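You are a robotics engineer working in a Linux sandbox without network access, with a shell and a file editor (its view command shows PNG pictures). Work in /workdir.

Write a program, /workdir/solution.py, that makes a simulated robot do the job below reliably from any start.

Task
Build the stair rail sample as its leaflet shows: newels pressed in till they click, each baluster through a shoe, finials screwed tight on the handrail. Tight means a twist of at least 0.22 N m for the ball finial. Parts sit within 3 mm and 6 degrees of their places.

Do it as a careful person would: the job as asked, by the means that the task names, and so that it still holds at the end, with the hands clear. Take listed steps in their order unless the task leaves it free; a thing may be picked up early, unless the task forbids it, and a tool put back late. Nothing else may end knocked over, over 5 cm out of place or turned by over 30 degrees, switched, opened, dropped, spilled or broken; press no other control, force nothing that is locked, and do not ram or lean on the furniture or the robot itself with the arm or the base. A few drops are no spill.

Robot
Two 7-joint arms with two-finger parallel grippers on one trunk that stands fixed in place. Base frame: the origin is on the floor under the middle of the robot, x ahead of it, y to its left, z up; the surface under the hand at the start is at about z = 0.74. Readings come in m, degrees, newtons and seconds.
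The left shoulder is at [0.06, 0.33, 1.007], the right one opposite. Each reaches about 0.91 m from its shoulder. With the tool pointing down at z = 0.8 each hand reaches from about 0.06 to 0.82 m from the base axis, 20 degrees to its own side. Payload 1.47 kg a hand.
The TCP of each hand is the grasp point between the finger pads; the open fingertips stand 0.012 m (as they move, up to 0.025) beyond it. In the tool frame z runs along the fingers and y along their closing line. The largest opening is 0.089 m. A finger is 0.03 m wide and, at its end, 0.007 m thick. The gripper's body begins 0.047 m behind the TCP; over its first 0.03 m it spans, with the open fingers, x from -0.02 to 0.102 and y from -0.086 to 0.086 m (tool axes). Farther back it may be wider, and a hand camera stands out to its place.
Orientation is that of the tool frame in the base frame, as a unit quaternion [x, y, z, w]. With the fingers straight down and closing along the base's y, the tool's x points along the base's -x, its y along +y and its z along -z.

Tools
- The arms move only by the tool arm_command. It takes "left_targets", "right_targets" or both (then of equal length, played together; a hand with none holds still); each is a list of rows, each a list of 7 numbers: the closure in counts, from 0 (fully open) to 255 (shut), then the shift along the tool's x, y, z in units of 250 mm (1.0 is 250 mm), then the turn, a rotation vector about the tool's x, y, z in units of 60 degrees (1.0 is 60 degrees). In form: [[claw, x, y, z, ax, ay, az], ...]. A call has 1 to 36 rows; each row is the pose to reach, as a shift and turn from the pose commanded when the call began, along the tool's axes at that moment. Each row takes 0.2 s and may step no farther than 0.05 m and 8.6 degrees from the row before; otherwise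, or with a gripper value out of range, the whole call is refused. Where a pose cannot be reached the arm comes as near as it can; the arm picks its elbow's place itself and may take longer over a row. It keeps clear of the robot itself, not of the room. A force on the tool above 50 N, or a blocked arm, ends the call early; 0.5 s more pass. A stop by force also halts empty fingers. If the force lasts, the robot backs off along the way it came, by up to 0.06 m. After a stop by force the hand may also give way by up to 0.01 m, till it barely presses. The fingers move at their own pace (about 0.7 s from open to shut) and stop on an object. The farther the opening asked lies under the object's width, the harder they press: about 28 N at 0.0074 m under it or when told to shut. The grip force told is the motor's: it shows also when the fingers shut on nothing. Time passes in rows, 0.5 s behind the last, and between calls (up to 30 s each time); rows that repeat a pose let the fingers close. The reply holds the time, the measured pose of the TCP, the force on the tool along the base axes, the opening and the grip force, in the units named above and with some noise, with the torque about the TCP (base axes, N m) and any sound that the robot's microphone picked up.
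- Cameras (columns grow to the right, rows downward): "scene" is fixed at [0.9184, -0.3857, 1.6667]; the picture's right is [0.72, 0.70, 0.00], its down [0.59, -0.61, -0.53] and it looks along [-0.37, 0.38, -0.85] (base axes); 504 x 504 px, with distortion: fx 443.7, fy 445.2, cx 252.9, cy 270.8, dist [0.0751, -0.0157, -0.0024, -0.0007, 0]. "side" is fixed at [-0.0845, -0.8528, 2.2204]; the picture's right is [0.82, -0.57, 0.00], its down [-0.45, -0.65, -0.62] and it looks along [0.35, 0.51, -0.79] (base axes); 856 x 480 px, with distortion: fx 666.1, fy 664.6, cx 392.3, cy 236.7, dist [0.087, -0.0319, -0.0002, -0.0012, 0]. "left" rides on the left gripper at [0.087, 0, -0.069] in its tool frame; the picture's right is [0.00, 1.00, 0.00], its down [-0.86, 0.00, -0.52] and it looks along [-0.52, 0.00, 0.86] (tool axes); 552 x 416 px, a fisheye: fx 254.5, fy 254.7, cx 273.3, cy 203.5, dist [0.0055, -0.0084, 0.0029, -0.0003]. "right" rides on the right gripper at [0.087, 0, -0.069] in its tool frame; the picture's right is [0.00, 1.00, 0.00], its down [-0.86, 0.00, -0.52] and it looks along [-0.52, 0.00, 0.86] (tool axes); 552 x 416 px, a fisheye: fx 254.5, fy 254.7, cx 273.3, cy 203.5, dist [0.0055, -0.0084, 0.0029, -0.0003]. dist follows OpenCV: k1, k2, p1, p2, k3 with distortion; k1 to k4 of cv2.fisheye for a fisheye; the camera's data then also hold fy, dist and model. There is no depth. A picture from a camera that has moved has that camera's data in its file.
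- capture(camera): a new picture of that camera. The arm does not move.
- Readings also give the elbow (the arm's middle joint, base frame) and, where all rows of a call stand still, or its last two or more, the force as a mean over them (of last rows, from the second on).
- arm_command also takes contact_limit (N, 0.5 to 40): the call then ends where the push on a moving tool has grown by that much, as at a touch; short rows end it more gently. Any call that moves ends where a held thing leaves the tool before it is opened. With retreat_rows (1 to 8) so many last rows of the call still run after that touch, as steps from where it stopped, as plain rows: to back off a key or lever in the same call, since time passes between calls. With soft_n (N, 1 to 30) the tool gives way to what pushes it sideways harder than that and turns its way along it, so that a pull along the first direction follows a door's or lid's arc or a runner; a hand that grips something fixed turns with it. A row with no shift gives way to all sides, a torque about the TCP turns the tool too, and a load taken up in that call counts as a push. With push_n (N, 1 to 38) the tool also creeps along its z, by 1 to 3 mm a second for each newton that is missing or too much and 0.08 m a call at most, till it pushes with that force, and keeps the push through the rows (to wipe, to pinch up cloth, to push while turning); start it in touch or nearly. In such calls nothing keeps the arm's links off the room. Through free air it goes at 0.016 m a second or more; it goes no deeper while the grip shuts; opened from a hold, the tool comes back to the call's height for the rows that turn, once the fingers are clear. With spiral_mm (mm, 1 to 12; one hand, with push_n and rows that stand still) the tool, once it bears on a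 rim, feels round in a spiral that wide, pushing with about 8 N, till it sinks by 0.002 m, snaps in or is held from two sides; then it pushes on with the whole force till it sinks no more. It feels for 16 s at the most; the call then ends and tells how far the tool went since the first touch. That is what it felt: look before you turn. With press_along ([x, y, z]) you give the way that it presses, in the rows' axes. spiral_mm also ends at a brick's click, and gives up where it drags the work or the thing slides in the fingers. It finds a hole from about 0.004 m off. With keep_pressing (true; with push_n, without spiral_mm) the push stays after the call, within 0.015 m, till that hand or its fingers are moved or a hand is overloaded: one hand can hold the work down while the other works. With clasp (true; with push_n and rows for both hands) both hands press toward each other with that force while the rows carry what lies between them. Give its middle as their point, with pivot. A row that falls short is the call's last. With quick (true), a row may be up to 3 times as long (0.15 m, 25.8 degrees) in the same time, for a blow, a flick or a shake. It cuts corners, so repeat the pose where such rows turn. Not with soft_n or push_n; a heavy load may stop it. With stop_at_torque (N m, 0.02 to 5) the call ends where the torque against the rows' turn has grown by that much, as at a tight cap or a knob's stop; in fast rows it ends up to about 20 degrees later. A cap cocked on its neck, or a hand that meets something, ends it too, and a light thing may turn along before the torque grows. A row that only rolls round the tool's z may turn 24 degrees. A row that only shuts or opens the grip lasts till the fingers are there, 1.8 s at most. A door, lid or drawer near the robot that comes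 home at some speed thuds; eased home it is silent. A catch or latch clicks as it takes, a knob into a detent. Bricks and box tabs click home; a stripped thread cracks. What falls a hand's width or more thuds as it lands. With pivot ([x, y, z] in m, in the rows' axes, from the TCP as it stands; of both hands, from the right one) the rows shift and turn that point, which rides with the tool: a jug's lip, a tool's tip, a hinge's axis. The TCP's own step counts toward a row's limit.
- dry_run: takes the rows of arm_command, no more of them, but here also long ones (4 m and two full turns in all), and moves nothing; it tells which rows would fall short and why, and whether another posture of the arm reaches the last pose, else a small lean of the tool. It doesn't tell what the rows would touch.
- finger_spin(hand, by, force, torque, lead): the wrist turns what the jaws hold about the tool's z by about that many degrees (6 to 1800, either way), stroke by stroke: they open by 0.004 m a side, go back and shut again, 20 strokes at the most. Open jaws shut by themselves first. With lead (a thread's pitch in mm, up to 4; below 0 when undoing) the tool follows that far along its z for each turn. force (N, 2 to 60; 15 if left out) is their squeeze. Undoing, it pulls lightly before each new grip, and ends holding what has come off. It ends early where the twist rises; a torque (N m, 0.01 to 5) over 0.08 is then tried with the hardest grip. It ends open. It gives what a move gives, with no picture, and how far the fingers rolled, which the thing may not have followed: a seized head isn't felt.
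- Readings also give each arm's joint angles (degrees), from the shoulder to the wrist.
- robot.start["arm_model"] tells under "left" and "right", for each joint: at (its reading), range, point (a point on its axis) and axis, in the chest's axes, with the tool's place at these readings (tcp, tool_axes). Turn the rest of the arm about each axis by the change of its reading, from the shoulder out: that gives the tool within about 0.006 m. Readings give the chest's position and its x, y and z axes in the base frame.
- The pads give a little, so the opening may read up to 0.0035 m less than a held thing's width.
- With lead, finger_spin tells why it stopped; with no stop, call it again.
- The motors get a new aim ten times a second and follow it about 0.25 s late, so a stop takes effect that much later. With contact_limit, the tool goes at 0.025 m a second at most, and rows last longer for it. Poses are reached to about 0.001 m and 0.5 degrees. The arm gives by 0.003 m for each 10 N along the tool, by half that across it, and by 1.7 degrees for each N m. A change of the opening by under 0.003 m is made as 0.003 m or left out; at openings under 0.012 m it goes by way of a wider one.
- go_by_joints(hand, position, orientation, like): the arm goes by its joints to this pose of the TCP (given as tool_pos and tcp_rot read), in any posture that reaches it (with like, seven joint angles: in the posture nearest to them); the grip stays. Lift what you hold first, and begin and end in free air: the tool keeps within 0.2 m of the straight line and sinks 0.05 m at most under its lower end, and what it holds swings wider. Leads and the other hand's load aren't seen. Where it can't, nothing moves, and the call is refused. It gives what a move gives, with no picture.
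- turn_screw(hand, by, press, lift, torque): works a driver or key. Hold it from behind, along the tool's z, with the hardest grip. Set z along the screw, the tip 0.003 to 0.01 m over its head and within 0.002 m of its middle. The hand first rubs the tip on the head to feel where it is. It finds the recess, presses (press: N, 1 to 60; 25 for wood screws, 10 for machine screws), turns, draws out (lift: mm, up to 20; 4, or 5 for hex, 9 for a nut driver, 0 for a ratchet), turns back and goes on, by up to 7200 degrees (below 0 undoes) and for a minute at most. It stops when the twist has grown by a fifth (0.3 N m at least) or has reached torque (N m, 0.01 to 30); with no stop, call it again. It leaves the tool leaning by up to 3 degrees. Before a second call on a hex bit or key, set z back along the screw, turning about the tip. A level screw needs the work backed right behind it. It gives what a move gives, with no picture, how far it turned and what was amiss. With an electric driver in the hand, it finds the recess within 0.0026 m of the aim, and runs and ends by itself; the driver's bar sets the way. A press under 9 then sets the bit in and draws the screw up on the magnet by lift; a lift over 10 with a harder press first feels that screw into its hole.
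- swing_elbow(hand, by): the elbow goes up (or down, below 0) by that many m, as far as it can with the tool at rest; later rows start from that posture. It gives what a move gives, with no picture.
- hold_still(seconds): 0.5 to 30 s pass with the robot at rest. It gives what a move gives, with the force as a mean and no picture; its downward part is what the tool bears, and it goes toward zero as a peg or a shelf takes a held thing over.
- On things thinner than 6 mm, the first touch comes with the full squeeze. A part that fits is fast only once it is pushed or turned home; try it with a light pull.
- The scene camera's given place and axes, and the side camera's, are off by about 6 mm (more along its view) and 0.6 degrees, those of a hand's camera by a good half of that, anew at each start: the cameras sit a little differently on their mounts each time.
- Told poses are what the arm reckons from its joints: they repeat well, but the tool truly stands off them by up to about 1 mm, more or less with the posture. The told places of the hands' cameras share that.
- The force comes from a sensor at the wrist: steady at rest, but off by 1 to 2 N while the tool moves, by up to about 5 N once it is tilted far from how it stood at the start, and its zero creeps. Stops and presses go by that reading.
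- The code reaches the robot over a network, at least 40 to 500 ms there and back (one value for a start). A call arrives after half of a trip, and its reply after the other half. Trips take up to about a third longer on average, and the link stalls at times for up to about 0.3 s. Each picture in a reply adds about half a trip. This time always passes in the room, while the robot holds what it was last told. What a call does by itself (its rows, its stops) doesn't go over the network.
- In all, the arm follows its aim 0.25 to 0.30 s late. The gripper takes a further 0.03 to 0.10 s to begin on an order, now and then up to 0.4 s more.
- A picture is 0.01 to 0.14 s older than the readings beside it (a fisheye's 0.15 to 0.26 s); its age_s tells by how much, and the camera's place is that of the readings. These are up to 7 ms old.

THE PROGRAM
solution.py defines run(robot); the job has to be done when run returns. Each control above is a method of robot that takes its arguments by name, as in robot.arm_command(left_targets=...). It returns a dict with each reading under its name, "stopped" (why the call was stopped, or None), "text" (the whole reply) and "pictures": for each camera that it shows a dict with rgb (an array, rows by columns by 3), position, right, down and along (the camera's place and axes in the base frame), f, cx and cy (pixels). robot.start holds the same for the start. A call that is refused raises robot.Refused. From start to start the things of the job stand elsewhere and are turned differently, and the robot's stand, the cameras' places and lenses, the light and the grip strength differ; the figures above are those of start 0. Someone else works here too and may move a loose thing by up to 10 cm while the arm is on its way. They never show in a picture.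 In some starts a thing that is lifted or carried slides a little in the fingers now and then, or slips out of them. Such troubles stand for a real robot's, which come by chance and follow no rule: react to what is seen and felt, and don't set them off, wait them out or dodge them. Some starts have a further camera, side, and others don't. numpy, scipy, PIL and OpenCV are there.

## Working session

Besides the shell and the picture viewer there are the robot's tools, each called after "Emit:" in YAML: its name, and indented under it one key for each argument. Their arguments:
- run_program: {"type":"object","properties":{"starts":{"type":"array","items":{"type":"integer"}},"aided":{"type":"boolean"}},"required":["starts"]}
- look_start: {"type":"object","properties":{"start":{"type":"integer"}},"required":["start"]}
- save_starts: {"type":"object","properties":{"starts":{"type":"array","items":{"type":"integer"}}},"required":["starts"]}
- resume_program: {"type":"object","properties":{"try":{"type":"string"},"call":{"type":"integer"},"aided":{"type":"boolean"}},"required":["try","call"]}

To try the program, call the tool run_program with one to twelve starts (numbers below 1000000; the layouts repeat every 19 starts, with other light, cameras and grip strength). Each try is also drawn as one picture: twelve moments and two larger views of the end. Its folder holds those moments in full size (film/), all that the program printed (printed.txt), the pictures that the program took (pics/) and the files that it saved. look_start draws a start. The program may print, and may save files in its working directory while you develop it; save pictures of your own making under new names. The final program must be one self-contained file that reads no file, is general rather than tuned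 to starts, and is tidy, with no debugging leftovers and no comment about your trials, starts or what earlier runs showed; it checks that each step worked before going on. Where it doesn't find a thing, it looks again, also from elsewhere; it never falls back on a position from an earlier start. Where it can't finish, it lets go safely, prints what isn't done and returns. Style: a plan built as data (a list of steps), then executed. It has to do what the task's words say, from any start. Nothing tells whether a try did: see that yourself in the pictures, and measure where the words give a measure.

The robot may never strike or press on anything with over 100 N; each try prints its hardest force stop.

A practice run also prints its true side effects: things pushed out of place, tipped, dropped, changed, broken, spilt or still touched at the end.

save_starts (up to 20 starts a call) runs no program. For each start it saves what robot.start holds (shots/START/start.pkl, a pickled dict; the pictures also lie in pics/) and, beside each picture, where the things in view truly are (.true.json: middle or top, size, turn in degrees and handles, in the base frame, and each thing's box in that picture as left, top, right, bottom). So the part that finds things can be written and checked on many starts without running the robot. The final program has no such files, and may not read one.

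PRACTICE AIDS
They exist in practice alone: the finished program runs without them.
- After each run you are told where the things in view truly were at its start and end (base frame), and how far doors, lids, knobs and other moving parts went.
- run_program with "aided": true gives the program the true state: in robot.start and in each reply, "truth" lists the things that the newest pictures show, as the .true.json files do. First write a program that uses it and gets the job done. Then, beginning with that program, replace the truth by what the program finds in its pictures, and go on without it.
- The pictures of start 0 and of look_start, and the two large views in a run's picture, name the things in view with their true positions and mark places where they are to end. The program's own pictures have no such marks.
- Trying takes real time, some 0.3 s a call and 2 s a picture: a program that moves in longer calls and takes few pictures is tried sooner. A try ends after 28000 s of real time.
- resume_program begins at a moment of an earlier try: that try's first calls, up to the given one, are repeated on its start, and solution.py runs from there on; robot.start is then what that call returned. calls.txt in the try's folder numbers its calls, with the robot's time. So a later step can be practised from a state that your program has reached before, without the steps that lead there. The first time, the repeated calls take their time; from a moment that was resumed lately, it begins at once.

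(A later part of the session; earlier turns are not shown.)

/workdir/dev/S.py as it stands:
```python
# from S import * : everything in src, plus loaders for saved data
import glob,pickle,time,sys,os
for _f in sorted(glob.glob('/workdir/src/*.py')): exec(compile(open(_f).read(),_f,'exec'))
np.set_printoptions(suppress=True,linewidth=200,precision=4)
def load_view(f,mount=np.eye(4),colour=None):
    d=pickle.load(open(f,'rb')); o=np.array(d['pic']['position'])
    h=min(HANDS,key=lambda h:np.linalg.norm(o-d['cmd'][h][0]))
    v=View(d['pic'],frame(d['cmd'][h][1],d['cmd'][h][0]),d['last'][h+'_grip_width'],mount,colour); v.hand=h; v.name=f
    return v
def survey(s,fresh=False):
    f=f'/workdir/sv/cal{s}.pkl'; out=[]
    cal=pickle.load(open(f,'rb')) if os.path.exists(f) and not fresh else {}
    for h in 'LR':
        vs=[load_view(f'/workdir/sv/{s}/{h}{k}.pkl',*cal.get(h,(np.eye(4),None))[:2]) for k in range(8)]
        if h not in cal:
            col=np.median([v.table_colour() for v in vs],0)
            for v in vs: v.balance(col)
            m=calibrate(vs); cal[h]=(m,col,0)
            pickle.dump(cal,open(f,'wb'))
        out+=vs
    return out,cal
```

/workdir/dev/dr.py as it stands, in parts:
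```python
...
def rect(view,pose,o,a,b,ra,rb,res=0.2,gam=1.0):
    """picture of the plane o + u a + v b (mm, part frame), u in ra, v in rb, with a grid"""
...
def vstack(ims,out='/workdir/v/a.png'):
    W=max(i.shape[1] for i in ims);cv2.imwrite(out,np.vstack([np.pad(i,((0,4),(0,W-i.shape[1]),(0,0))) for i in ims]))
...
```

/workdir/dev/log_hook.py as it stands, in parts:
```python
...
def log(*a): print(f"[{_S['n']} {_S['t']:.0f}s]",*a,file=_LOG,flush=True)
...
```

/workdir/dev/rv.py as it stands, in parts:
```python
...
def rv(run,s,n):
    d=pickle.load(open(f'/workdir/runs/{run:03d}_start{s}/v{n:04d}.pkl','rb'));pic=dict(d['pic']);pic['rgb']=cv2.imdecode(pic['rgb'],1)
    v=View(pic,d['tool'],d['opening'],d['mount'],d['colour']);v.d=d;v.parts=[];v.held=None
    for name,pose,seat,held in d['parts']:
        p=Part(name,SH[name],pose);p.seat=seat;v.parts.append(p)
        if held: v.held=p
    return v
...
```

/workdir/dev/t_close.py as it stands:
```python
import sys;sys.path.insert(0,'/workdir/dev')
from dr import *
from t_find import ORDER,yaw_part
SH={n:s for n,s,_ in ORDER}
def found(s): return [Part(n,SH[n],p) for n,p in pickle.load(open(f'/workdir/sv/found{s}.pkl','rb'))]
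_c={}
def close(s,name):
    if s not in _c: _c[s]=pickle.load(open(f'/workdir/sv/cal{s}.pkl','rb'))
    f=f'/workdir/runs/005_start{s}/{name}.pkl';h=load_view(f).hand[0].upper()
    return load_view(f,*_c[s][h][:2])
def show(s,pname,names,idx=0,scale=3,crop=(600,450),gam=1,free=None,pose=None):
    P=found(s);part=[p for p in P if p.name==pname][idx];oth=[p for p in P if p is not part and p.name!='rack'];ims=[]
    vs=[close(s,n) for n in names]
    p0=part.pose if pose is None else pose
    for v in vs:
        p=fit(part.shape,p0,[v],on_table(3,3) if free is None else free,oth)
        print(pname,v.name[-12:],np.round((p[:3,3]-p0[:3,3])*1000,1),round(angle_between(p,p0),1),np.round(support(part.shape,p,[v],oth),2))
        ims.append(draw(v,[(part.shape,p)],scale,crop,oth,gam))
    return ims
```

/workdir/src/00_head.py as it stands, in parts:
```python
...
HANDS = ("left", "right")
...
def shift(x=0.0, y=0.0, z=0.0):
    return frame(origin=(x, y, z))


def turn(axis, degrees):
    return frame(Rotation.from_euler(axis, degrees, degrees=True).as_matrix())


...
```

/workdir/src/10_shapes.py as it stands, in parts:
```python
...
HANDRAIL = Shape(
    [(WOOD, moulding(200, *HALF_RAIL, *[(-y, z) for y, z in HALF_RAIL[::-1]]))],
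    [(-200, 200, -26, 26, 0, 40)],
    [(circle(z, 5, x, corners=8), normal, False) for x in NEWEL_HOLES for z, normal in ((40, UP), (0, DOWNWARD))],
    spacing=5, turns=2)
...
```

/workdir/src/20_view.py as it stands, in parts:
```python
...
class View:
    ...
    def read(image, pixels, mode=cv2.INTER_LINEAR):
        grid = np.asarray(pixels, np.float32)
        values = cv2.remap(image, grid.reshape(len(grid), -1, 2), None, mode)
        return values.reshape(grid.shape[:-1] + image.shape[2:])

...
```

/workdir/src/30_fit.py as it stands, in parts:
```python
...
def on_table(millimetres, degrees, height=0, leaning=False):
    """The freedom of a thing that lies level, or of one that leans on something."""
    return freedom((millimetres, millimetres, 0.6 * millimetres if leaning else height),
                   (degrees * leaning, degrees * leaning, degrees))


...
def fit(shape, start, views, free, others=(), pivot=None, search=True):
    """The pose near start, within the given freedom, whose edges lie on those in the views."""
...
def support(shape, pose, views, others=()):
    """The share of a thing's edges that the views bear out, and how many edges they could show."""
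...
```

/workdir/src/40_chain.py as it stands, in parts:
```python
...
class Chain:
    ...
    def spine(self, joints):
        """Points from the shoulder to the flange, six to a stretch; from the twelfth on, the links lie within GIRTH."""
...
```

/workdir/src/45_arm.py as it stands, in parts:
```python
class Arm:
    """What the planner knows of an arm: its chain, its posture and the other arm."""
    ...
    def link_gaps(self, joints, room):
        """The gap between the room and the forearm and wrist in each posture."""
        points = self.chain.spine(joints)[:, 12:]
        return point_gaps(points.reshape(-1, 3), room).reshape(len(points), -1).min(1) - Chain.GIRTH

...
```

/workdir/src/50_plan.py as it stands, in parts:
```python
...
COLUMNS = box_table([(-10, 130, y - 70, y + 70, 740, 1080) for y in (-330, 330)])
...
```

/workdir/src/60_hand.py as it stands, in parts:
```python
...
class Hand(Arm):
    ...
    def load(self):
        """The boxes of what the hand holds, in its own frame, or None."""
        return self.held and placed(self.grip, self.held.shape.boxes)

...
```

View /workdir/v/a.png

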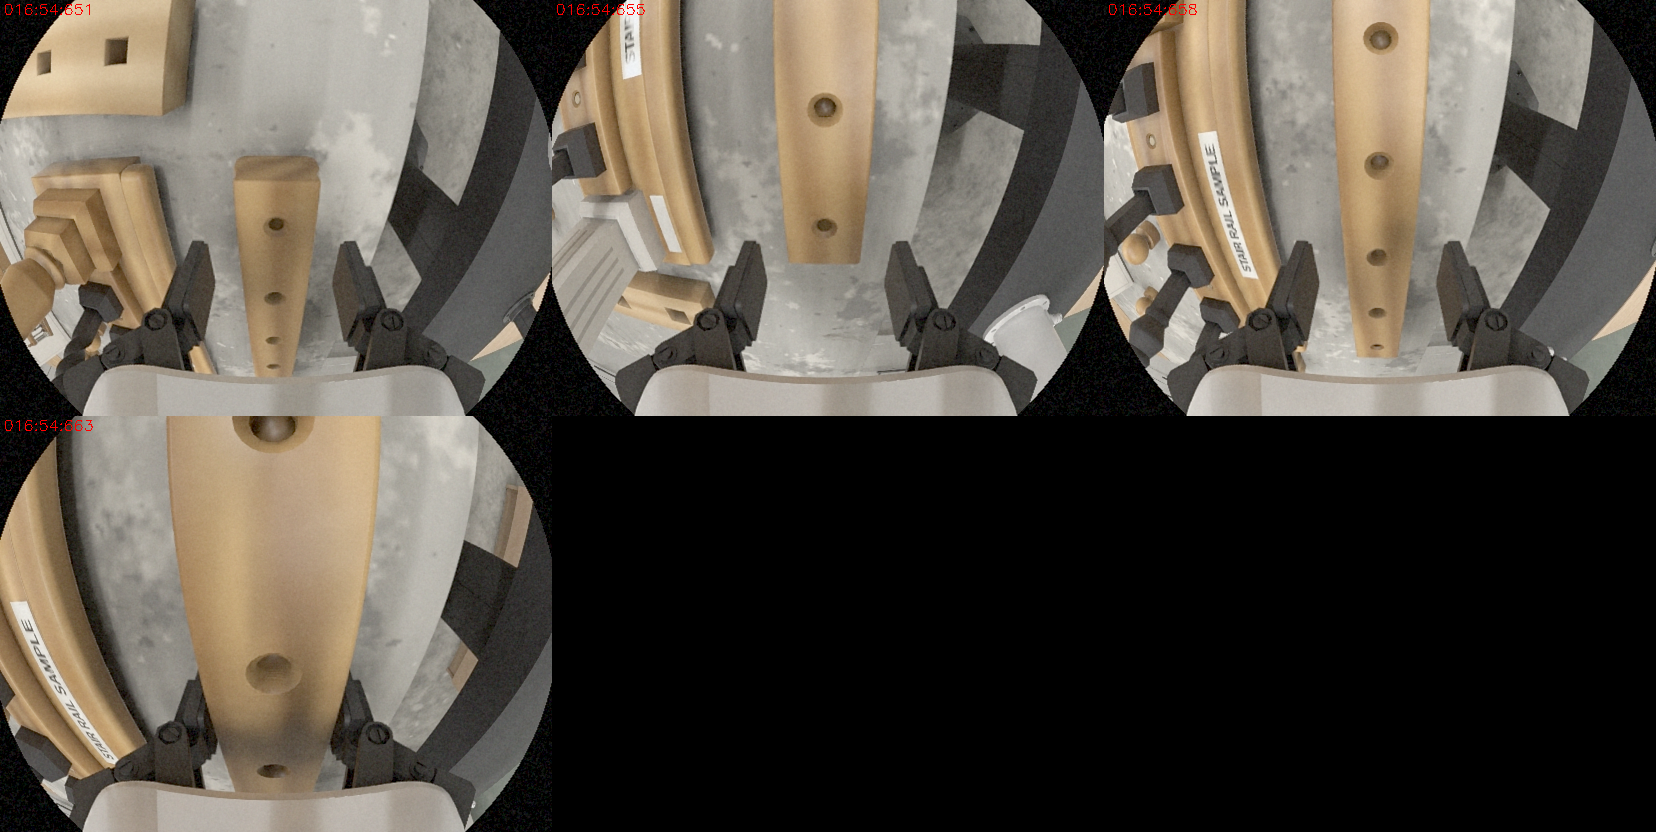

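```bash
cd /workdir; cat dev/dr.py dev/x5.py; cat dev/t_route.py | head -90; grep -h "INJECT" runs/016_start*/log.txt | cut -c1-200; grep -c "would meet" runs/01[3-6]_start*/log.txt | grep -v ":0"
```

```text
from S import *
COL={0:(0,255,0),1:(255,128,0),2:(255,0,255)}
def draw(view,items,scale=3,crop=None,others=(),gam=1.0):
    im=cv2.resize((255*(np.clip(view.rgb[...,::-1],0,255)/255)**gam).astype(np.uint8),None,fx=scale,fy=scale,interpolation=cv2.INTER_CUBIC)
    px=[]
    for shape,pose in items:
        o=Outline(shape,pose,view,others,3)
        if not o.count: continue
        px.append(o.pixels)
        for p,k in zip(o.pixels,o.kind):
            cv2.circle(im,tuple(np.round(((p+.5)*scale-.5)*4).astype(int)),5,COL[k],-1,cv2.LINE_AA,2)
    if crop:
        if not px: return None
        px=np.concatenate(px);c=(px.min(0)+px.max(0))/2*scale;w,h=crop
        x0=int(np.clip(c[0]-w/2,0,max(0,im.shape[1]-w)));y0=int(np.clip(c[1]-h/2,0,max(0,im.shape[0]-h)))
        im=im[y0:y0+h,x0:x0+w]
    return im
def sheet(ims,cols,out='/workdir/v/a.png'):
    ims=[i for i in ims if i is not None]
    H=max(i.shape[0] for i in ims);W=max(i.shape[1] for i in ims);rows=(len(ims)+cols-1)//cols
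    M=np.zeros((rows*H,cols*W,3),np.uint8)
    for k,i in enumerate(ims):
        r,c=divmod(k,cols);M[r*H:r*H+i.shape[0],c*W:c*W+i.shape[1]]=i
    cv2.imwrite(out,M)
def mosaic(views,z,step=0.002,ch=None):
    g=table_grid(step,z);acc=0;W=0
    for v in views:
        px=v.project(g);d=unit(g-v.eye);w=v.read(v.free,px,cv2.INTER_NEAREST)*np.clip(-d[...,2]-0.5,0,1)**2
        acc=acc+v.read(v.tones if ch is None else ch(v),px)*w[...,None];W=W+w
    return acc/(W[...,None]+1e-6)
def tone_img(t):
    L,C=t[...,0],t[...,1]
    return np.clip(np.dstack([L-C/2,L,L+C/2])*140,0,255).astype(np.uint8)[::-1,::-1]
def rect(view,pose,o,a,b,ra,rb,res=0.2,gam=1.0):
    """picture of the plane o + u a + v b (mm, part frame), u in ra, v in rb, with a grid"""
    u=np.arange(ra[0],ra[1],res);v=np.arange(rb[0],rb[1],res)[::-1]
    P=(np.array(o)+u[None,:,None]*np.array(a)+v[:,None,None]*np.array(b))*MM
    im=view.read(view.rgb,view.project(carry(pose,P)),cv2.INTER_CUBIC)[...,::-1]
    im=np.ascontiguousarray((255*(np.clip(im,0,255)/255)**gam).astype(np.uint8))
    X=lambda k:int(round((k-u[0])/res));Y=lambda k:int(round((v[0]-k)/res));g=10 if res<0.45 else 20
    for i in range(-400,401,g):
        if 0<=X(i)<len(u): cv2.putText(im,str(i),(X(i)-8,10),0,0.35,(255,0,0),1)
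        if 0<=Y(i)<len(v): cv2.putText(im,str(i),(0,Y(i)+4),0,0.35,(255,0,0),1)
        for j in range(-400,401,g):
            if 0<=X(i)<len(u) and 0<=Y(j)<len(v): im[Y(j):Y(j)+2,X(i):X(i)+2]=(255,255,0)
    return im
def vstack(ims,out='/workdir/v/a.png'):
    W=max(i.shape[1] for i in ims);cv2.imwrite(out,np.vstack([np.pad(i,((0,4),(0,W-i.shape[1]),(0,0))) for i in ims]))
def hstack(ims):
    H=max(i.shape[0] for i in ims);return np.hstack([np.pad(i,((0,H-i.shape[0]),(0,4),(0,0))) for i in ims])
import sys;sys.path.insert(0,'/workdir/dev')
from x2 import *
def state(run,s,n):
    d=pickle.load(open(f'/workdir/runs/{run:03d}_start{s}/v{n:04d}.pkl','rb'));P=[]
    for name,pose,seat,held in d['parts']:
        p=Part(name,SH[name],pose);p.seat=seat;P.append(p)
    base=[p for p in P if p.name=='base'][0]
    for p in P:
        if p.seat is not None: p.place=min((pl for pl in PLACES if pl.name==p.name),key=lambda pl:abs(pl.x-p.seat[0,3]*1000))
    return P
def brute(shop,p):
    H=HANDLING[p.shape];others=shop.without(p);around=room_of(others);h=shop.hands[1]
    groups=[g for g in H.groups if abs(g.width-.032)<1e-4];out=[]
    for dy in range(0,360,15):
        pose=p.pose@turn('z',dy);firsts=np.array([pose@g.tools[0] for g in groups]);J,S=h.chain.postures(firsts)
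        for g,j,s in zip(groups,J,S):
            if np.isinf(s): continue
            T=pose@g.tools;f,b=hand_gaps(T,0.05,around);ok=f>0.0014
            if not ok.any(): continue
            k=np.argmax(np.where(ok,b,-1));jj,a=h.chain.solve(T[k],j,limits=Chain.EASY)
            out.append((min(b[k],h.link_gaps(jj,around)[0]),dy,(dy+45)%90-45,round(yaw_of(T[k])),lean(T[k]),b[k].round(4),h.link_gaps(jj,around)[0].round(4),a[0],np.degrees(jj[0]).round()))
    for o in sorted(out,key=lambda o:-o[0])[:12]: print(*o[1:])
if __name__=='__main__':
  ims=[]
  for r,shop in (fake_shop(3,state(11,3,214)),fake_shop(8)):
    ims.append(top(shop)[:,500:]);p=max(shop.named('shoe'),key=lambda p:p.pose[0,3]);print(p.pose[:3,3],shop.named('leaflet')[0].pose.round(3)[:2]);brute(shop,p)
  cv2.imwrite('v/a.png',np.hstack(ims))
# offline: a fake robot that only does kinematics, to test planning and routes
import sys;sys.path.insert(0,'/workdir/dev')
from t_close import *
class Fake:
    class Refused(Exception): pass
    def __init__(s,n):
        s.start=pickle.load(open(f'/workdir/shots/{n}/start.pkl','rb'));s.arms={h:Arm(h,s.start) for h in HANDS};s.t=0;s.legs=0;s.w={h:0.0889 for h in HANDS};s.shop=None
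    def reply(s):
        r={'stopped':None,'text':''}
        for h,a in s.arms.items():
            T=a.chain.forward(a.joints)[0][0]
            r.update({h+'_tool_pos':T[:3,3],h+'_tcp_rot':Rotation.from_matrix(T[:3,:3]).as_quat(),h+'_joint angles':np.degrees(a.joints),h+'_grip_width':s.w[h],h+'_force':[0,0,0],h+'_wrist_torque':[0,0,0]})
        return r
    def hold_still(s,seconds): s.t+=seconds+.8; return s.reply()
    def go_by_joints(s,hand,position,orientation,like):
        a=s.arms[hand];q,ok=a.chain.solve(frame(Rotation.from_quat(orientation).as_matrix(),position),np.radians(like));assert ok[0]
        P=a.chain.forward(np.linspace(a.joints,q[0],30))[0][:,:3,3];d=unit(P[-1]-P[0]);off=np.linalg.norm(np.cross(P-P[0],d),axis=1).max();sink=min(P[0,2],P[-1,2])-P[:,2].min()
        if off>0.19 or sink>0.045: print('   wide leg',round(off,2),round(sink,3))
        s.t+=1.2+np.degrees(np.abs(q[0]-a.joints).max())/60;s.legs+=1;a.joints=q[0];return s.reply()
    def arm_command(s,**k):
        h='left' if 'left_targets' in k else 'right';a=s.arms[h];rows=np.array(k[h+'_targets']);T=a.chain.forward(a.joints)[0][0]
        q=a.chain.follow(a.joints,[T@frame(Rotation.from_rotvec(r[4:]*60,degrees=True).as_matrix(),r[1:4]*.25) for r in rows])
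        if q is None: print('   falls short')
        else: a.joints=q[-1]
        s.t+=len(rows)*.2+.8;s.w[h]=0.0889*(1-rows[-1,0]/255)
        if rows[-1,0]==255 and any(x.way_out or x.held for x in s.shop.hands if x.name==h) and CUR: s.w[h]=CUR[0].width-.001
        return {**s.reply(),'text':'snap'}
def fake_shop(n,parts=None):
    r=Fake(n);shop=Workshop(r);r.shop=shop;shop.parts=parts or found(n);shop.mark_ground();return r,shop
import types
Hand.look=lambda s:s.wait() or types.SimpleNamespace(tool=s.tool)
Workshop.refit=lambda s,part,*a,**k:(part.pose,0.7,100)
Workshop.is_shifted=lambda *a:False
Fake.finger_spin=lambda s,**k:{**s.reply(),'fingers rolled':2000,'stopped':'the twist at the wrist rose to the torque asked for'}
def lean(T): return int(round(np.degrees(np.arccos(np.clip(-T[2,2],-1,1)))*np.sign(T[2,0]+1e-9)))
OUT=[];CUR=[]
_take=Workshop.take
def take(s,hand,part,visit): CUR[:]=[visit];return _take(s,hand,part,visit)
Workshop.take=take
def desc(m,tag,t): OUT.append(f"{m.part.name[:1]}{m.part.name.split()[-1][:2]}{tag}:{m.arm.name[0]}{lean(m.take.tool)},{lean(m.leave.tool)}{'A%d'%m.take.askew if m.take.askew else ''}({m.cost:.1f}{'' if time.time()-t<10 else ' %ds'%(time.time()-t)})")
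_det=Workshop.detour
def det(s,place):
    t=time.time();m=_det(s,place)
    desc(m,'*',t) if m else OUT.append('NO-'+place.name+' %ds'%(time.time()-t));return m
Workshop.detour=det
_dir=Workshop.direct_move
def dire(s,place):
    t=time.time();m=_dir(s,place)
    if m and sys._getframe(2).f_code.co_name=='build_in' and (m.cost>2 or time.time()-t>10): desc(m,'',t)
    return m
Workshop.direct_move=dire
def play(r,shop,label):
    t=time.time();OUT.clear()
    for step in PLAN[1:]:
        try: getattr(shop,step.action)(step.place)
        except Trouble as e:
            OUT.append(f'FAIL[{step}: {e}]')
            for h in shop.hands: h.held=None
            if step.action=='build_in':
              for p in shop.loose_for(step.place,shop.parts)[:1]: p.place=step.place;p.pose=shop.seat_of(p.place);p.seat=inverse(shop.base.pose)@p.pose
    print(label,'sim',round(r.t),'cpu',round(time.time()-t),*OUT,flush=True)
if __name__=='__main__':
  for n in map(int,sys.argv[1:]): play(*fake_shop(n),n)
[111 199s] INJECT ('shoe', 1, 20, 80, 0) 0.5 ([0.488, -0.359, 0.751], 0) ([0.427, -0.166, 0.751], 0) ([0.665, -0.249, 0.751], 0) ([0.586, 0.245, 0.799], 0)
[390 735s] INJECT impossible ('twisted baluster', 0, 40, 0, 50)
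[57 127s] INJECT crowd shoe rail [-30.53   5.38   0.  ]
[68 131s] INJECT ('shoe rail', 0, 25, 0, 65) 1 ([0.632, -0.034, 0.748], 0)
[545 925s] INJECT ('white skirt', 0, 120, 60, 0) 1 ([0.045, 0.979, 0.013], 0) ([0.572, 0.401, 0.753], 0)
[130 253s] INJECT ('shoe', 2, 150, 40, 0) 1 ([0.295, -0.396, 0.751], 0) ([0.311, -0.44, 0.751], 180) ([0.476, 0.031, 0.799], 0) ([0.479, 0.098, 0.799], 0)
[616 1282s] INJECT crowd handrail [ -0. -27.   0.]
[259 516s] INJECT ('knuckle baluster', 1, 40, 0, 50) 1 ([0.542, -0.323, 0.843], 0) ([0.362, -0.425, 0.752], 87) ([0.537, 0.002, 0.845], 0) ([0.534, 0.069, 0.845], 0)
[419 810s] INJECT ('oak newel', 0, 80, 30, 0) 1 ([0.532, 0.137, 0.867], 0) ([0.681, 0.43, 0.761], 90)
[91 202s] INJECT ('shoe', 0, 100, 70, 0) 1 ([0.546, -0.422, 0.751], 180) ([0.429, -0.457, 0.751], 0) ([0.298, -0.303, 0.751], 0) ([0.633, -0.172, 0.751], 0)
[801 1945s] INJECT ('finial', 3, 100, 0, 0) 1 ([0.285, 0.405, 0.757], 89)
[155 296s] INJECT ('shoe', 3, 60, 80, 0) 1 ([0.482, 0.173, 0.799], 0) ([0.419, -0.424, 0.754], 117) ([0.482, 0.105, 0.799], 0) ([0.483, 0.036, 0.799], 0)
[618 1196s] INJECT ('handrail', 0, 25, 0, -65) 1 ([0.36, 0.061, 0.76], 0)
[356 796s] INJECT ('twisted baluster', 1, 40, 40, 0) 1 ([0.367, -0.227, 0.748], 90) ([0.567, 0.054, 0.845], 0) ([0.564, 0.122, 0.845], 0) ([0.562, 0.19, 0.845], 0)
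[460 1022s] INJECT ('white newel', 0, 100, 0, 30) 1 ([-0.308, 0.262, 0.021], 90) ([0.68, 0.578, 0.761], 90)
[113 208s] INJECT ('shoe', 1, 200, 0, 40) 1
[674 1311s] INJECT crowd oak skirt [-27.02 -74.24   0.  ]
[173 308s] INJECT ('finial', 0, 120, 0, 0) 1 ([0.44, 0.298, 0.757], 88)
[428 970s] INJECT ('knuckle baluster', 0, 100, 0, 0) 1 ([0.501, -0.349, 0.843], 0) ([0.444, -0.367, 0.843], 0) ([0.559, -0.333, 0.843], 0) ([0.567, 0.069, 0.845], 0)
[76 170s] INJECT crowd shoe [ -6.42 -36.44   0.  ]
[546 1203s] INJECT ('oak skirt', 0, 100, 0, 60) 0.5 ([0.513, 0.251, 0.785], 0) ([0.7, 0.561, 0.753], 180)
[68 131s] INJECT ('shoe rail', 0, 150, 0, -50) 1 ([0.674, -0.003, 0.748], 0)
[546 958s] INJECT ('finial', 2, 40, 0, 0) 1 ([0.674, 0.058, 0.757], 88)
runs/016_start52/log.txt:4
runs/016_start55/log.txt:2
```

```bash
cd /workdir; cat src/30_fit.py; cat dev/t_fallen2.py
```

```text
# ---------------------------------------------------------------- fitting a drawing to pictures

class Part:
    """A thing in the room. Once built in, it has its place and its seat, its pose on the base.

    It is leaning if it does not lie level, and faint if it was once missed in a picture although it was there.
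    """

    def __init__(self, name, shape, pose=None, leaning=False):
        self.name, self.shape, self.pose, self.leaning = name, shape, pose, leaning
        self.place, self.seat, self.faint = None, None, False

    @property
    def middle(self):
        return carry(self.pose, self.shape.middle)


class Outline:
    """The edges of a thing that a view should show, with what the picture holds across each of them."""
    STEP = 0.5

    def __init__(self, shape, pose, view, others, reach):
        eye = carry(inverse(pose), view.eye)
        facing = np.einsum("nkj,nj->nk", shape.normals, unit(eye - shape.points))
        front = facing > 0.02
        rim = (front[:, 0] != front[:, 1]) & ~shape.mark
        plain = (shape.stuff != IRON) | (np.linalg.norm(eye - shape.points, axis=1) < 0.15)
        inner = (shape.sharp | shape.mark) & (facing.min(1) > 0.15) & plain
        keep = np.flatnonzero(rim | inner)
        points = carry(pose, shape.points[keep])
        pixels = view.project(points)
        gripped = (np.abs(carry(inverse(view.tool), points)[:, 1]) < view.opening / 2 + 0.002) & (shape.stuff[keep] != IRON)
        shown = view.shows(pixels[:, None], gripped[:, None])[:, 0] if len(keep) else gripped
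        for thing, place in [(shape, pose)] + [(other.shape, other.pose) for other in others]:
            back = inverse(place)
            shown[shown] = ~thing.hides(carry(back, view.eye), carry(back, points[shown]))
        keep, self.points, self.pixels = keep[shown], points[shown], pixels[shown]
        self.count = len(keep)
        if not self.count:
            return
        upward = shape.normals[keep] @ pose[2, :3]
        self.stuff = shape.stuff[keep]
        stepped = (shape.mark[keep] | (np.abs(upward[:, 0] - upward[:, 1]) > 0.6)) & (self.stuff != IRON)
        self.kind = np.where(rim[keep], SILHOUETTE, np.where(stepped, STEP, CREASE))
        side = np.where(rim[keep], front[keep, 1], upward[:, 1] > upward[:, 0] + 0.01).astype(int)
        self.lit = upward[np.arange(self.count), side] > 0.6
        self.motion = np.stack([view.project(self.points + step) - self.pixels for step in np.eye(3) * 1e-4], -1) / 1e-4
        along, inward = (np.einsum("nij,nj->ni", self.motion, way @ pose[:3, :3].T)
                         for way in (shape.along[keep], shape.into[keep, side]))
        self.weight = np.minimum(np.linalg.norm(along, axis=1) * shape.length[keep] / 3, 1.5)
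        along = unit(along)
        self.normal = along[:, ::-1] * [1, -1]
        self.normal *= np.where(np.sum(self.normal * inward, 1) < 0, -1, 1)[:, None]
        self._read(view, along, reach, gripped[shown])

    def _read(self, view, along, reach, gripped):
        offsets = np.arange(-reach - 2, reach + 2.1, self.STEP)
        line = self.pixels[:, None] + offsets[:, None] * self.normal[:, None]
        tones = sum(view.read(view.tones, line + k * along[:, None]) for k in (-1.2, 0, 1.2)) / 3
        light, warmth = np.moveaxis((tones[:, 5:-3] - tones[:, 3:-5]), -1, 0)
        self.inside, outside = stuff_of(tones[:, 8:]), stuff_of(tones[:, :-8])
        rim = np.select([self.stuff[:, None] == k for k in (WOOD, IRON, WHITE)],
                        [np.maximum(warmth, 0) * 1.3 + np.abs(light) * outside[..., 1] + outside[..., 0]
                         * np.hypot(light, warmth) * self.inside[..., 0],
                         np.maximum(-light, 0) * (1 - self.inside[..., 0]),
                         np.where(self.lit[:, None], np.maximum(light, 0), np.abs(light)) + np.maximum(-warmth, 0)],
                        np.abs(light) + np.maximum(-warmth, 0))
        self.evidence = np.select([self.kind[:, None] == SILHOUETTE, self.kind[:, None] == STEP],
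                                  [rim, np.maximum(light, 0)], np.abs(light) * (0.7 + 1.5 * self.inside[..., 1]))
        self.evidence *= view.shows(line[:, 4:-4], gripped[:, None])

    def slopes(self, pivot):
        """How far each edge moves along its normal, in pixels, for a twist about the pivot."""
        push = np.einsum("ni,nij->nj", self.normal, self.motion)
        return np.c_[push, np.cross(self.points - pivot, push)]


def peaks_of(evidence):
    """Offsets (pixels) and strengths (0 to 1) of the edges found along each line."""
    before, here, after = evidence[:, :-2], evidence[:, 1:-1], evidence[:, 2:]
    top = (here > before) & (here >= after)
    fine = np.where(top, (after - before) / (2 * (2 * here - before - after) + 1e-9), 0)
    offsets = (np.arange(here.shape[1]) - here.shape[1] // 2 + fine) * Outline.STEP
    return offsets, np.where(top, here ** 2 / (here ** 2 + 0.07 ** 2), 0)


def freedom(shifts, turns, axes=np.eye(3)):
    """Columns of twists, one spread long each: shifts (mm) along and turns (degrees) about the axes."""
    spread = np.r_[np.array(shifts) * MM, np.radians(turns)]
    return (np.kron(np.eye(2), axes) * spread)[:, spread > 0]


def on_table(millimetres, degrees, height=0, leaning=False):
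    """The freedom of a thing that lies level, or of one that leans on something."""
    return freedom((millimetres, millimetres, 0.6 * millimetres if leaning else height),
                   (degrees * leaning, degrees * leaning, degrees))


def outlines(shape, pose, views, others, reach):
    found = [Outline(shape, pose, view, others, reach) for view in views]
    return [outline for outline in found if outline.count]


def gathered(seen, name):
    return np.concatenate([getattr(outline, name) for outline in seen])


def evened(weight, slopes):
    """Weights that give every direction of motion the same say, so that a bar's ends count like its sides."""
    normal = slopes.T @ (slopes * weight[:, None])
    normal += 0.02 * np.trace(normal) / len(normal) * np.eye(len(normal))
    return weight * np.sum(slopes @ np.linalg.inv(normal) * slopes, 1)


def fit(shape, start, views, free, others=(), pivot=None, search=True):
    """The pose near start, within the given freedom, whose edges lie on those in the views."""
    pivot = carry(start, shape.middle) if pivot is None else pivot
    amounts, pose = np.zeros(free.shape[1]), start
    for stage, width in enumerate((None, 1.5, 0.8) if search else (1.5, 0.8)):
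        seen = outlines(shape, pose, views, others, 5 if width else 24)
        if not seen:
            break
        slopes = np.concatenate([outline.slopes(pivot) for outline in seen]) @ free
        evidence, weight = gathered(seen, "evidence"), gathered(seen, "weight")
        if width is None:
            amounts = searched(evidence, slopes, evened(weight, slopes))
        else:
            amounts = amounts + settled(evidence, slopes, weight, amounts, width)
        pose = nudged(start, free @ amounts, pivot)
    return pose


def searched(evidence, slopes, weight):
    """The amounts, out of many tried, that bring most edges onto evidence."""
    rng = np.random.default_rng(0)
    rows, weight = np.unique(rng.choice(len(weight), 600, p=weight / weight.sum()), return_counts=True)
    evidence, slopes = evidence[rows], slopes[rows]
    strength = (evidence ** 2 / (evidence ** 2 + 0.1 ** 2)).astype(np.float32)
    best, middle = np.zeros(slopes.shape[1]), evidence.shape[1] // 2
    for scale, count, blur in ((1.0, 2500, 3.0), (0.3, 500, 2.0), (0.1, 300, 1.0)):
        smooth = np.pad(cv2.GaussianBlur(strength, (15, 1), blur), ((0, 0), (1, 1)))
        tries = best + scale * np.r_[[best * 0], rng.normal(size=(count, len(best)))]
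        index = np.clip(np.round(tries @ slopes.T / Outline.STEP).astype(int) + middle + 1, 0, smooth.shape[1] - 1)
        score = smooth[np.arange(len(weight)), index] @ weight / weight.sum() - 0.004 * np.sum(tries ** 2, 1)
        best = tries[score.argmax()]
    return best


def settled(evidence, slopes, weight, amounts, width):
    """The robust least-squares step that draws each edge to the peaks near it."""
    offsets, strength = peaks_of(evidence)
    step = np.zeros(len(amounts))
    for _ in range(8):
        misses = offsets - (slopes @ step)[:, None]
        belief = strength * np.exp(-0.5 * (misses / width) ** 2)
        belief /= belief.sum(1, keepdims=True) + 0.15
        trust = weight / (2 * width ** 2)
        normal = slopes.T @ (slopes * (belief.sum(1) * trust)[:, None]) + np.eye(len(step))
        step += np.linalg.solve(normal, slopes.T @ (np.sum(belief * misses, 1) * trust) - amounts - step)
    return step


def support(shape, pose, views, others=()):
    """The share of a thing's edges that the views bear out, and how many edges they could show."""
    seen = outlines(shape, pose, views, others, 3)
    if not seen:
        return 0.0, 0.0
    offsets, strength = peaks_of(gathered(seen, "evidence"))
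    borne = (strength * np.exp(-0.5 * (offsets / 1.1) ** 2)).max(1)
    weight, stuff = gathered(seen, "weight"), gathered(seen, "stuff")
    wood, iron, _ = gathered(seen, "inside")[:, 6].T
    colour = np.select([stuff == WOOD, stuff == IRON, stuff == WHITE], [wood, iron, 1 - wood - iron], 1 - wood)
    rim = weight * (gathered(seen, "kind") == SILHOUETTE)
    right_colour = min(1.0, colour @ rim / (rim.sum() + 1e-9) / 0.7)
    say = evened(weight, np.concatenate([outline.slopes(pose[:3, 3])[:, :2] for outline in seen]))
    return float(borne @ say / say.sum() * right_colour), float(weight.sum())

import sys;sys.path.insert(0,'/workdir/dev')
from t_fallen import *
_rs=Workshop.roomiest_step;ST=[]
Workshop.roomiest_step=lambda s,p:ST.append(_rs(s,p)) or ST[-1]
def attempt2(s,q):
    tag=f"{s} {q.name} t{np.degrees(np.arccos(np.clip(q.pose[2,2],-1,1))):.0f} {(q.middle*1000).round().astype(int)-(0,0,740)}"
    r,shop,place=staged(s,q);OUT.clear();t=time.time()
    for k in range(3):
        try: shop.build_in(place);res='ok';break
        except Trouble as e:
            res=f'FAIL {e}';dragged=any(np.linalg.norm(h.tool[:2,3]-q.middle[:2])<0.05 for h in shop.hands);OUT.append(f'drag {dragged} {(ST[-1]*1000).round()}')
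            if dragged: q.pose=shift(*ST[-1]*0.8)@q.pose
    print(tag,res,*OUT,'slack' if shop.slack else '',f'{time.time()-t:.0f}s',flush=True)
for a in sys.argv[1:]:
    s,name,tilt=a.split(':');name=name.replace('_',' ')
    for q in [q for q in cases(int(s)) if q.name==name and (not tilt or abs(np.degrees(np.arccos(np.clip(q.pose[2,2],-1,1)))-int(tilt))<3)][:1]: attempt2(int(s),q)
```

```bash
cd /workdir; export OMP_NUM_THREADS=1 OPENBLAS_NUM_THREADS=1; cat dev/S.py | head -20; grep -n -B3 -A1 "would meet" runs/016_start55/log.txt | grep -v REFUSED | cut -c1-330; cat > dev/x9.py <<'EOF'
import sys;sys.path.insert(0,'/workdir/dev')
from S import *
import re
st=pickle.load(open('/workdir/shots/0/start.pkl','rb'));A={h[0]:Arm(h,st) for h in HANDS}
rows=[]
for f in sorted(glob.glob('/workdir/runs/01[2-6]_start*/log.txt')):
    L=open(f).read().splitlines();prev=None
    for i,l in enumerate(L):
        m=re.match(r'\[(\d+) \d+s\] go_ ([lr]) dJ\d+ J\[([^\]]*)\]',l)
        if m:
            J=np.radians([float(x) for x in m[3].split()]);a=A[m[2]];col=(COLUMNS[0][[int(m[2]=='r')]],COLUMNS[1][[0]])
            pts=a.chain.spine(J)[0,12:];ax=np.array([0.06,-0.33 if m[2]=='l' else 0.33]);d=np.linalg.norm(pts[:,:2]-ax,axis=1);k=d.argmin()
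            rows.append((a.link_gaps(J[None],col)[0],d[k],pts[k,2],k,f[14:25],m[1],m[2],m[3],any('REFUSED' in x for x in L[i+1:i+30])))
rows.sort()
for r in rows[:25]: print(f'{r[0]*1000:.0f} d{r[1]*1000:.0f} z{r[2]*1000:.0f}',*r[3:])
print(len(rows))
EOF
python3 dev/x9.py
```

```text
# from S import * : everything in src, plus loaders for saved data
import glob,pickle,time,sys,os
for _f in sorted(glob.glob('/workdir/src/*.py')): exec(compile(open(_f).read(),_f,'exec'))
np.set_printoptions(suppress=True,linewidth=200,precision=4)
def load_view(f,mount=np.eye(4),colour=None):
    d=pickle.load(open(f,'rb')); o=np.array(d['pic']['position'])
    h=min(HANDS,key=lambda h:np.linalg.norm(o-d['cmd'][h][0]))
    v=View(d['pic'],frame(d['cmd'][h][1],d['cmd'][h][0]),d['last'][h+'_grip_width'],mount,colour); v.hand=h; v.name=f
    return v
def survey(s,fresh=False):
    f=f'/workdir/sv/cal{s}.pkl'; out=[]
    cal=pickle.load(open(f,'rb')) if os.path.exists(f) and not fresh else {}
    for h in 'LR':
        vs=[load_view(f'/workdir/sv/{s}/{h}{k}.pkl',*cal.get(h,(np.eye(4),None))[:2]) for k in range(8)]
        if h not in cal:
            col=np.median([v.table_colour() for v in vs],0)
            for v in vs: v.balance(col)
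            m=calibrate(vs); cal[h]=(m,col,0)
            pickle.dump(cal,open(f,'wb'))
        out+=vs
435-[363 836s] look r
436-[363 836s]    fit finial moved [ 2.72 -0.86 -0.03] 0.5deg share 0.56/105 vs truth [1.73 0.35 0.45] yaw -0.3 tilt 88.0/88
437-[364 838s] arm r 1r c126 d[-2.32 -0.96  1.06] a0.5  p [323.2 263.3 849.5] F [0.3, 1.5, 0.6] M [-0.17, 0.1, -0.13] w 0.0449  right joints allow a turn about the tool's z of: [280.0, -100.0]
438:[365 841s] arm r 20r c126 d[32.68  0.   70.32] a0.0 {'contact_limit': 8} p [326.4 264.2 826.3] F [0.4, 1.2, 0.6] M [-0.14, 0.11, -0.1] w 0.0449  right hand out of reach, approached as far as the arm can: row 7 (row 7: the arm would meet the other arm; short by 0.003 m and 0.0 degrees) right joints allow a turn about the tool
439-[366 842s] arm r 1r c255 d[0. 0. 0.] a0.0  p [326.3 264.2 826.5] F [0.4, 1.4, 0.5] M [-0.17, 0.09, -0.13] w 0.0  right joints allow a turn about the tool's z of: [220.0, 0.0]
--
502-[426 975s] look r
503-[426 975s]    fit finial moved [-0.23  0.17 -0.02] 0.2deg share 0.56/110 vs truth [1.5  0.52 0.42] yaw -0.5 tilt 88.0/88
504-[427 977s] arm r 1r c126 d[ 0.17  0.5  -0.32] a0.2  p [324.  263.  849.4] F [0.4, 1.3, 0.0] M [-0.15, 0.06, -0.12] w 0.0451  right joints allow a turn about the tool's z of: [280.0, -100.0]
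505:[428 980s] arm r 20r c126 d[32.68  0.   70.32] a0.0 {'contact_limit': 8} p [327.7 264.1 825.4] F [0.6, 1.6, 0.0] M [-0.19, 0.09, -0.14] w 0.0451  right hand out of reach, approached as far as the arm can: row 8 (row 8: the arm would meet the other arm; short by 0.006 m and 0.0 degrees) right joints allow a turn about the too
506-[429 982s] arm r 1r c255 d[0. 0. 0.] a0.0  p [327.  263.7 825.3] F [0.7, 1.5, 0.1] M [-0.19, 0.12, -0.13] w 0.0  right joints allow a turn about the tool's z of: [230.0, 0.0]
13 d153 z1058 30 016_start55 483 r  71  34   4  96 -41  44 -86 False
17 d158 z1053 30 016_start55 361 r  71  34   3  96 -47  45 -83 False
18 d157 z1060 30 016_start55 424 r  71  34   3  95 -47  45 -83 False
19 d144 z1029 27 013_start26 402 r  76  57   0  59 -44  68 -77 False
23 d148 z1033 28 015_start45 401 r  75  55   1  62 -45  66 -76 False
41 d178 z1066 30 013_start36 197 r  69  34   4  95 -33  45 -94 False
46 d172 z1011 30 015_start47 395 r  71  47  -1  82 -55  35 -90 False
47 d182 z1004 30 013_start31 381 r  76  40  -6  88 -92  65 -52 False
48 d192 z893 24 016_start52 502 r  71  60   5  83  89 -69 -40 False
49 d176 z1117 24 015_start44 420 l  72  27  12 100 107 -68 -60 False
49 d183 z1170 30 015_start47 128 l 68 23  8 94 -4 63 34 False
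52 d182 z1058 24 015_start47 188 r  72  55   1  59 -20  99 -29 False
54 d199 z982 30 013_start33 328 l   74   31   -1  105 -103   77  -42 True
55 d198 z893 24 013_start33 402 r  71  60   4  83  89 -68 -40 False
55 d200 z941 30 013_start33 329 l   74   36   -1  104 -104   78  -38 True
55 d200 z1004 30 015_start39 418 r  73  29  -1 105 -94  71 -47 False
56 d147 z1158 30 013_start24 364 l  76  33  -1  78 -64  70 102 False
57 d202 z945 30 016_start52 395 l   74   35   -1  105 -104   78  -38 True
57 d202 z1007 30 016_start58 593 r  73  28  -1 106 -94  71 -46 False
57 d202 z1033 30 016_start52 394 l   72   25    1  106 -103   76  -48 True
58 d174 z978 30 013_start35 179 r  82  24   3 120 -57  63 139 False
58 d175 z986 30 016_start54 177 r  78  23   7 120 -59  64 139 False
59 d186 z1079 24 014_start9/ 108 r  72  56   0  54 -12  65  70 False
59 d188 z1005 30 013_start33 189 r  84  56 -20  78  -8   8  34 False
62 d206 z987 24 013_start33 400 r  71  41   4 100  56 -28  44 False
6514
```

```bash
cd /workdir; export OMP_NUM_THREADS=1 OPENBLAS_NUM_THREADS=1; cat > dev/x10.py <<'EOF'
import sys;sys.path.insert(0,'/workdir/dev')
from rv import *
vs=[rv(16,54,n) for n in (651,655,658)]
p=[q for q in vs[0].parts if q.name=='handrail'][0]
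pose=p.pose@shift(z=0.04)@turn('x',180)
pose=fit(HANDRAIL,pose,vs,on_table(2.5,2.5,0.6));print(pose,support(HANDRAIL,pose,vs))
vstack([rect(v,pose,(0,0,0),(1,0,0),(0,1,0),(-210,210),(-35,35),0.25) for v in vs])
EOF
python3 dev/x10.py
```

```text
[[-0.0483  0.9988  0.      0.3837]
 [ 0.9988  0.0483  0.     -0.0462]
 [ 0.      0.     -1.      0.7816]
 [ 0.      0.      0.      1.    ]] (0.5786737734792627, 436.775585384338)
```

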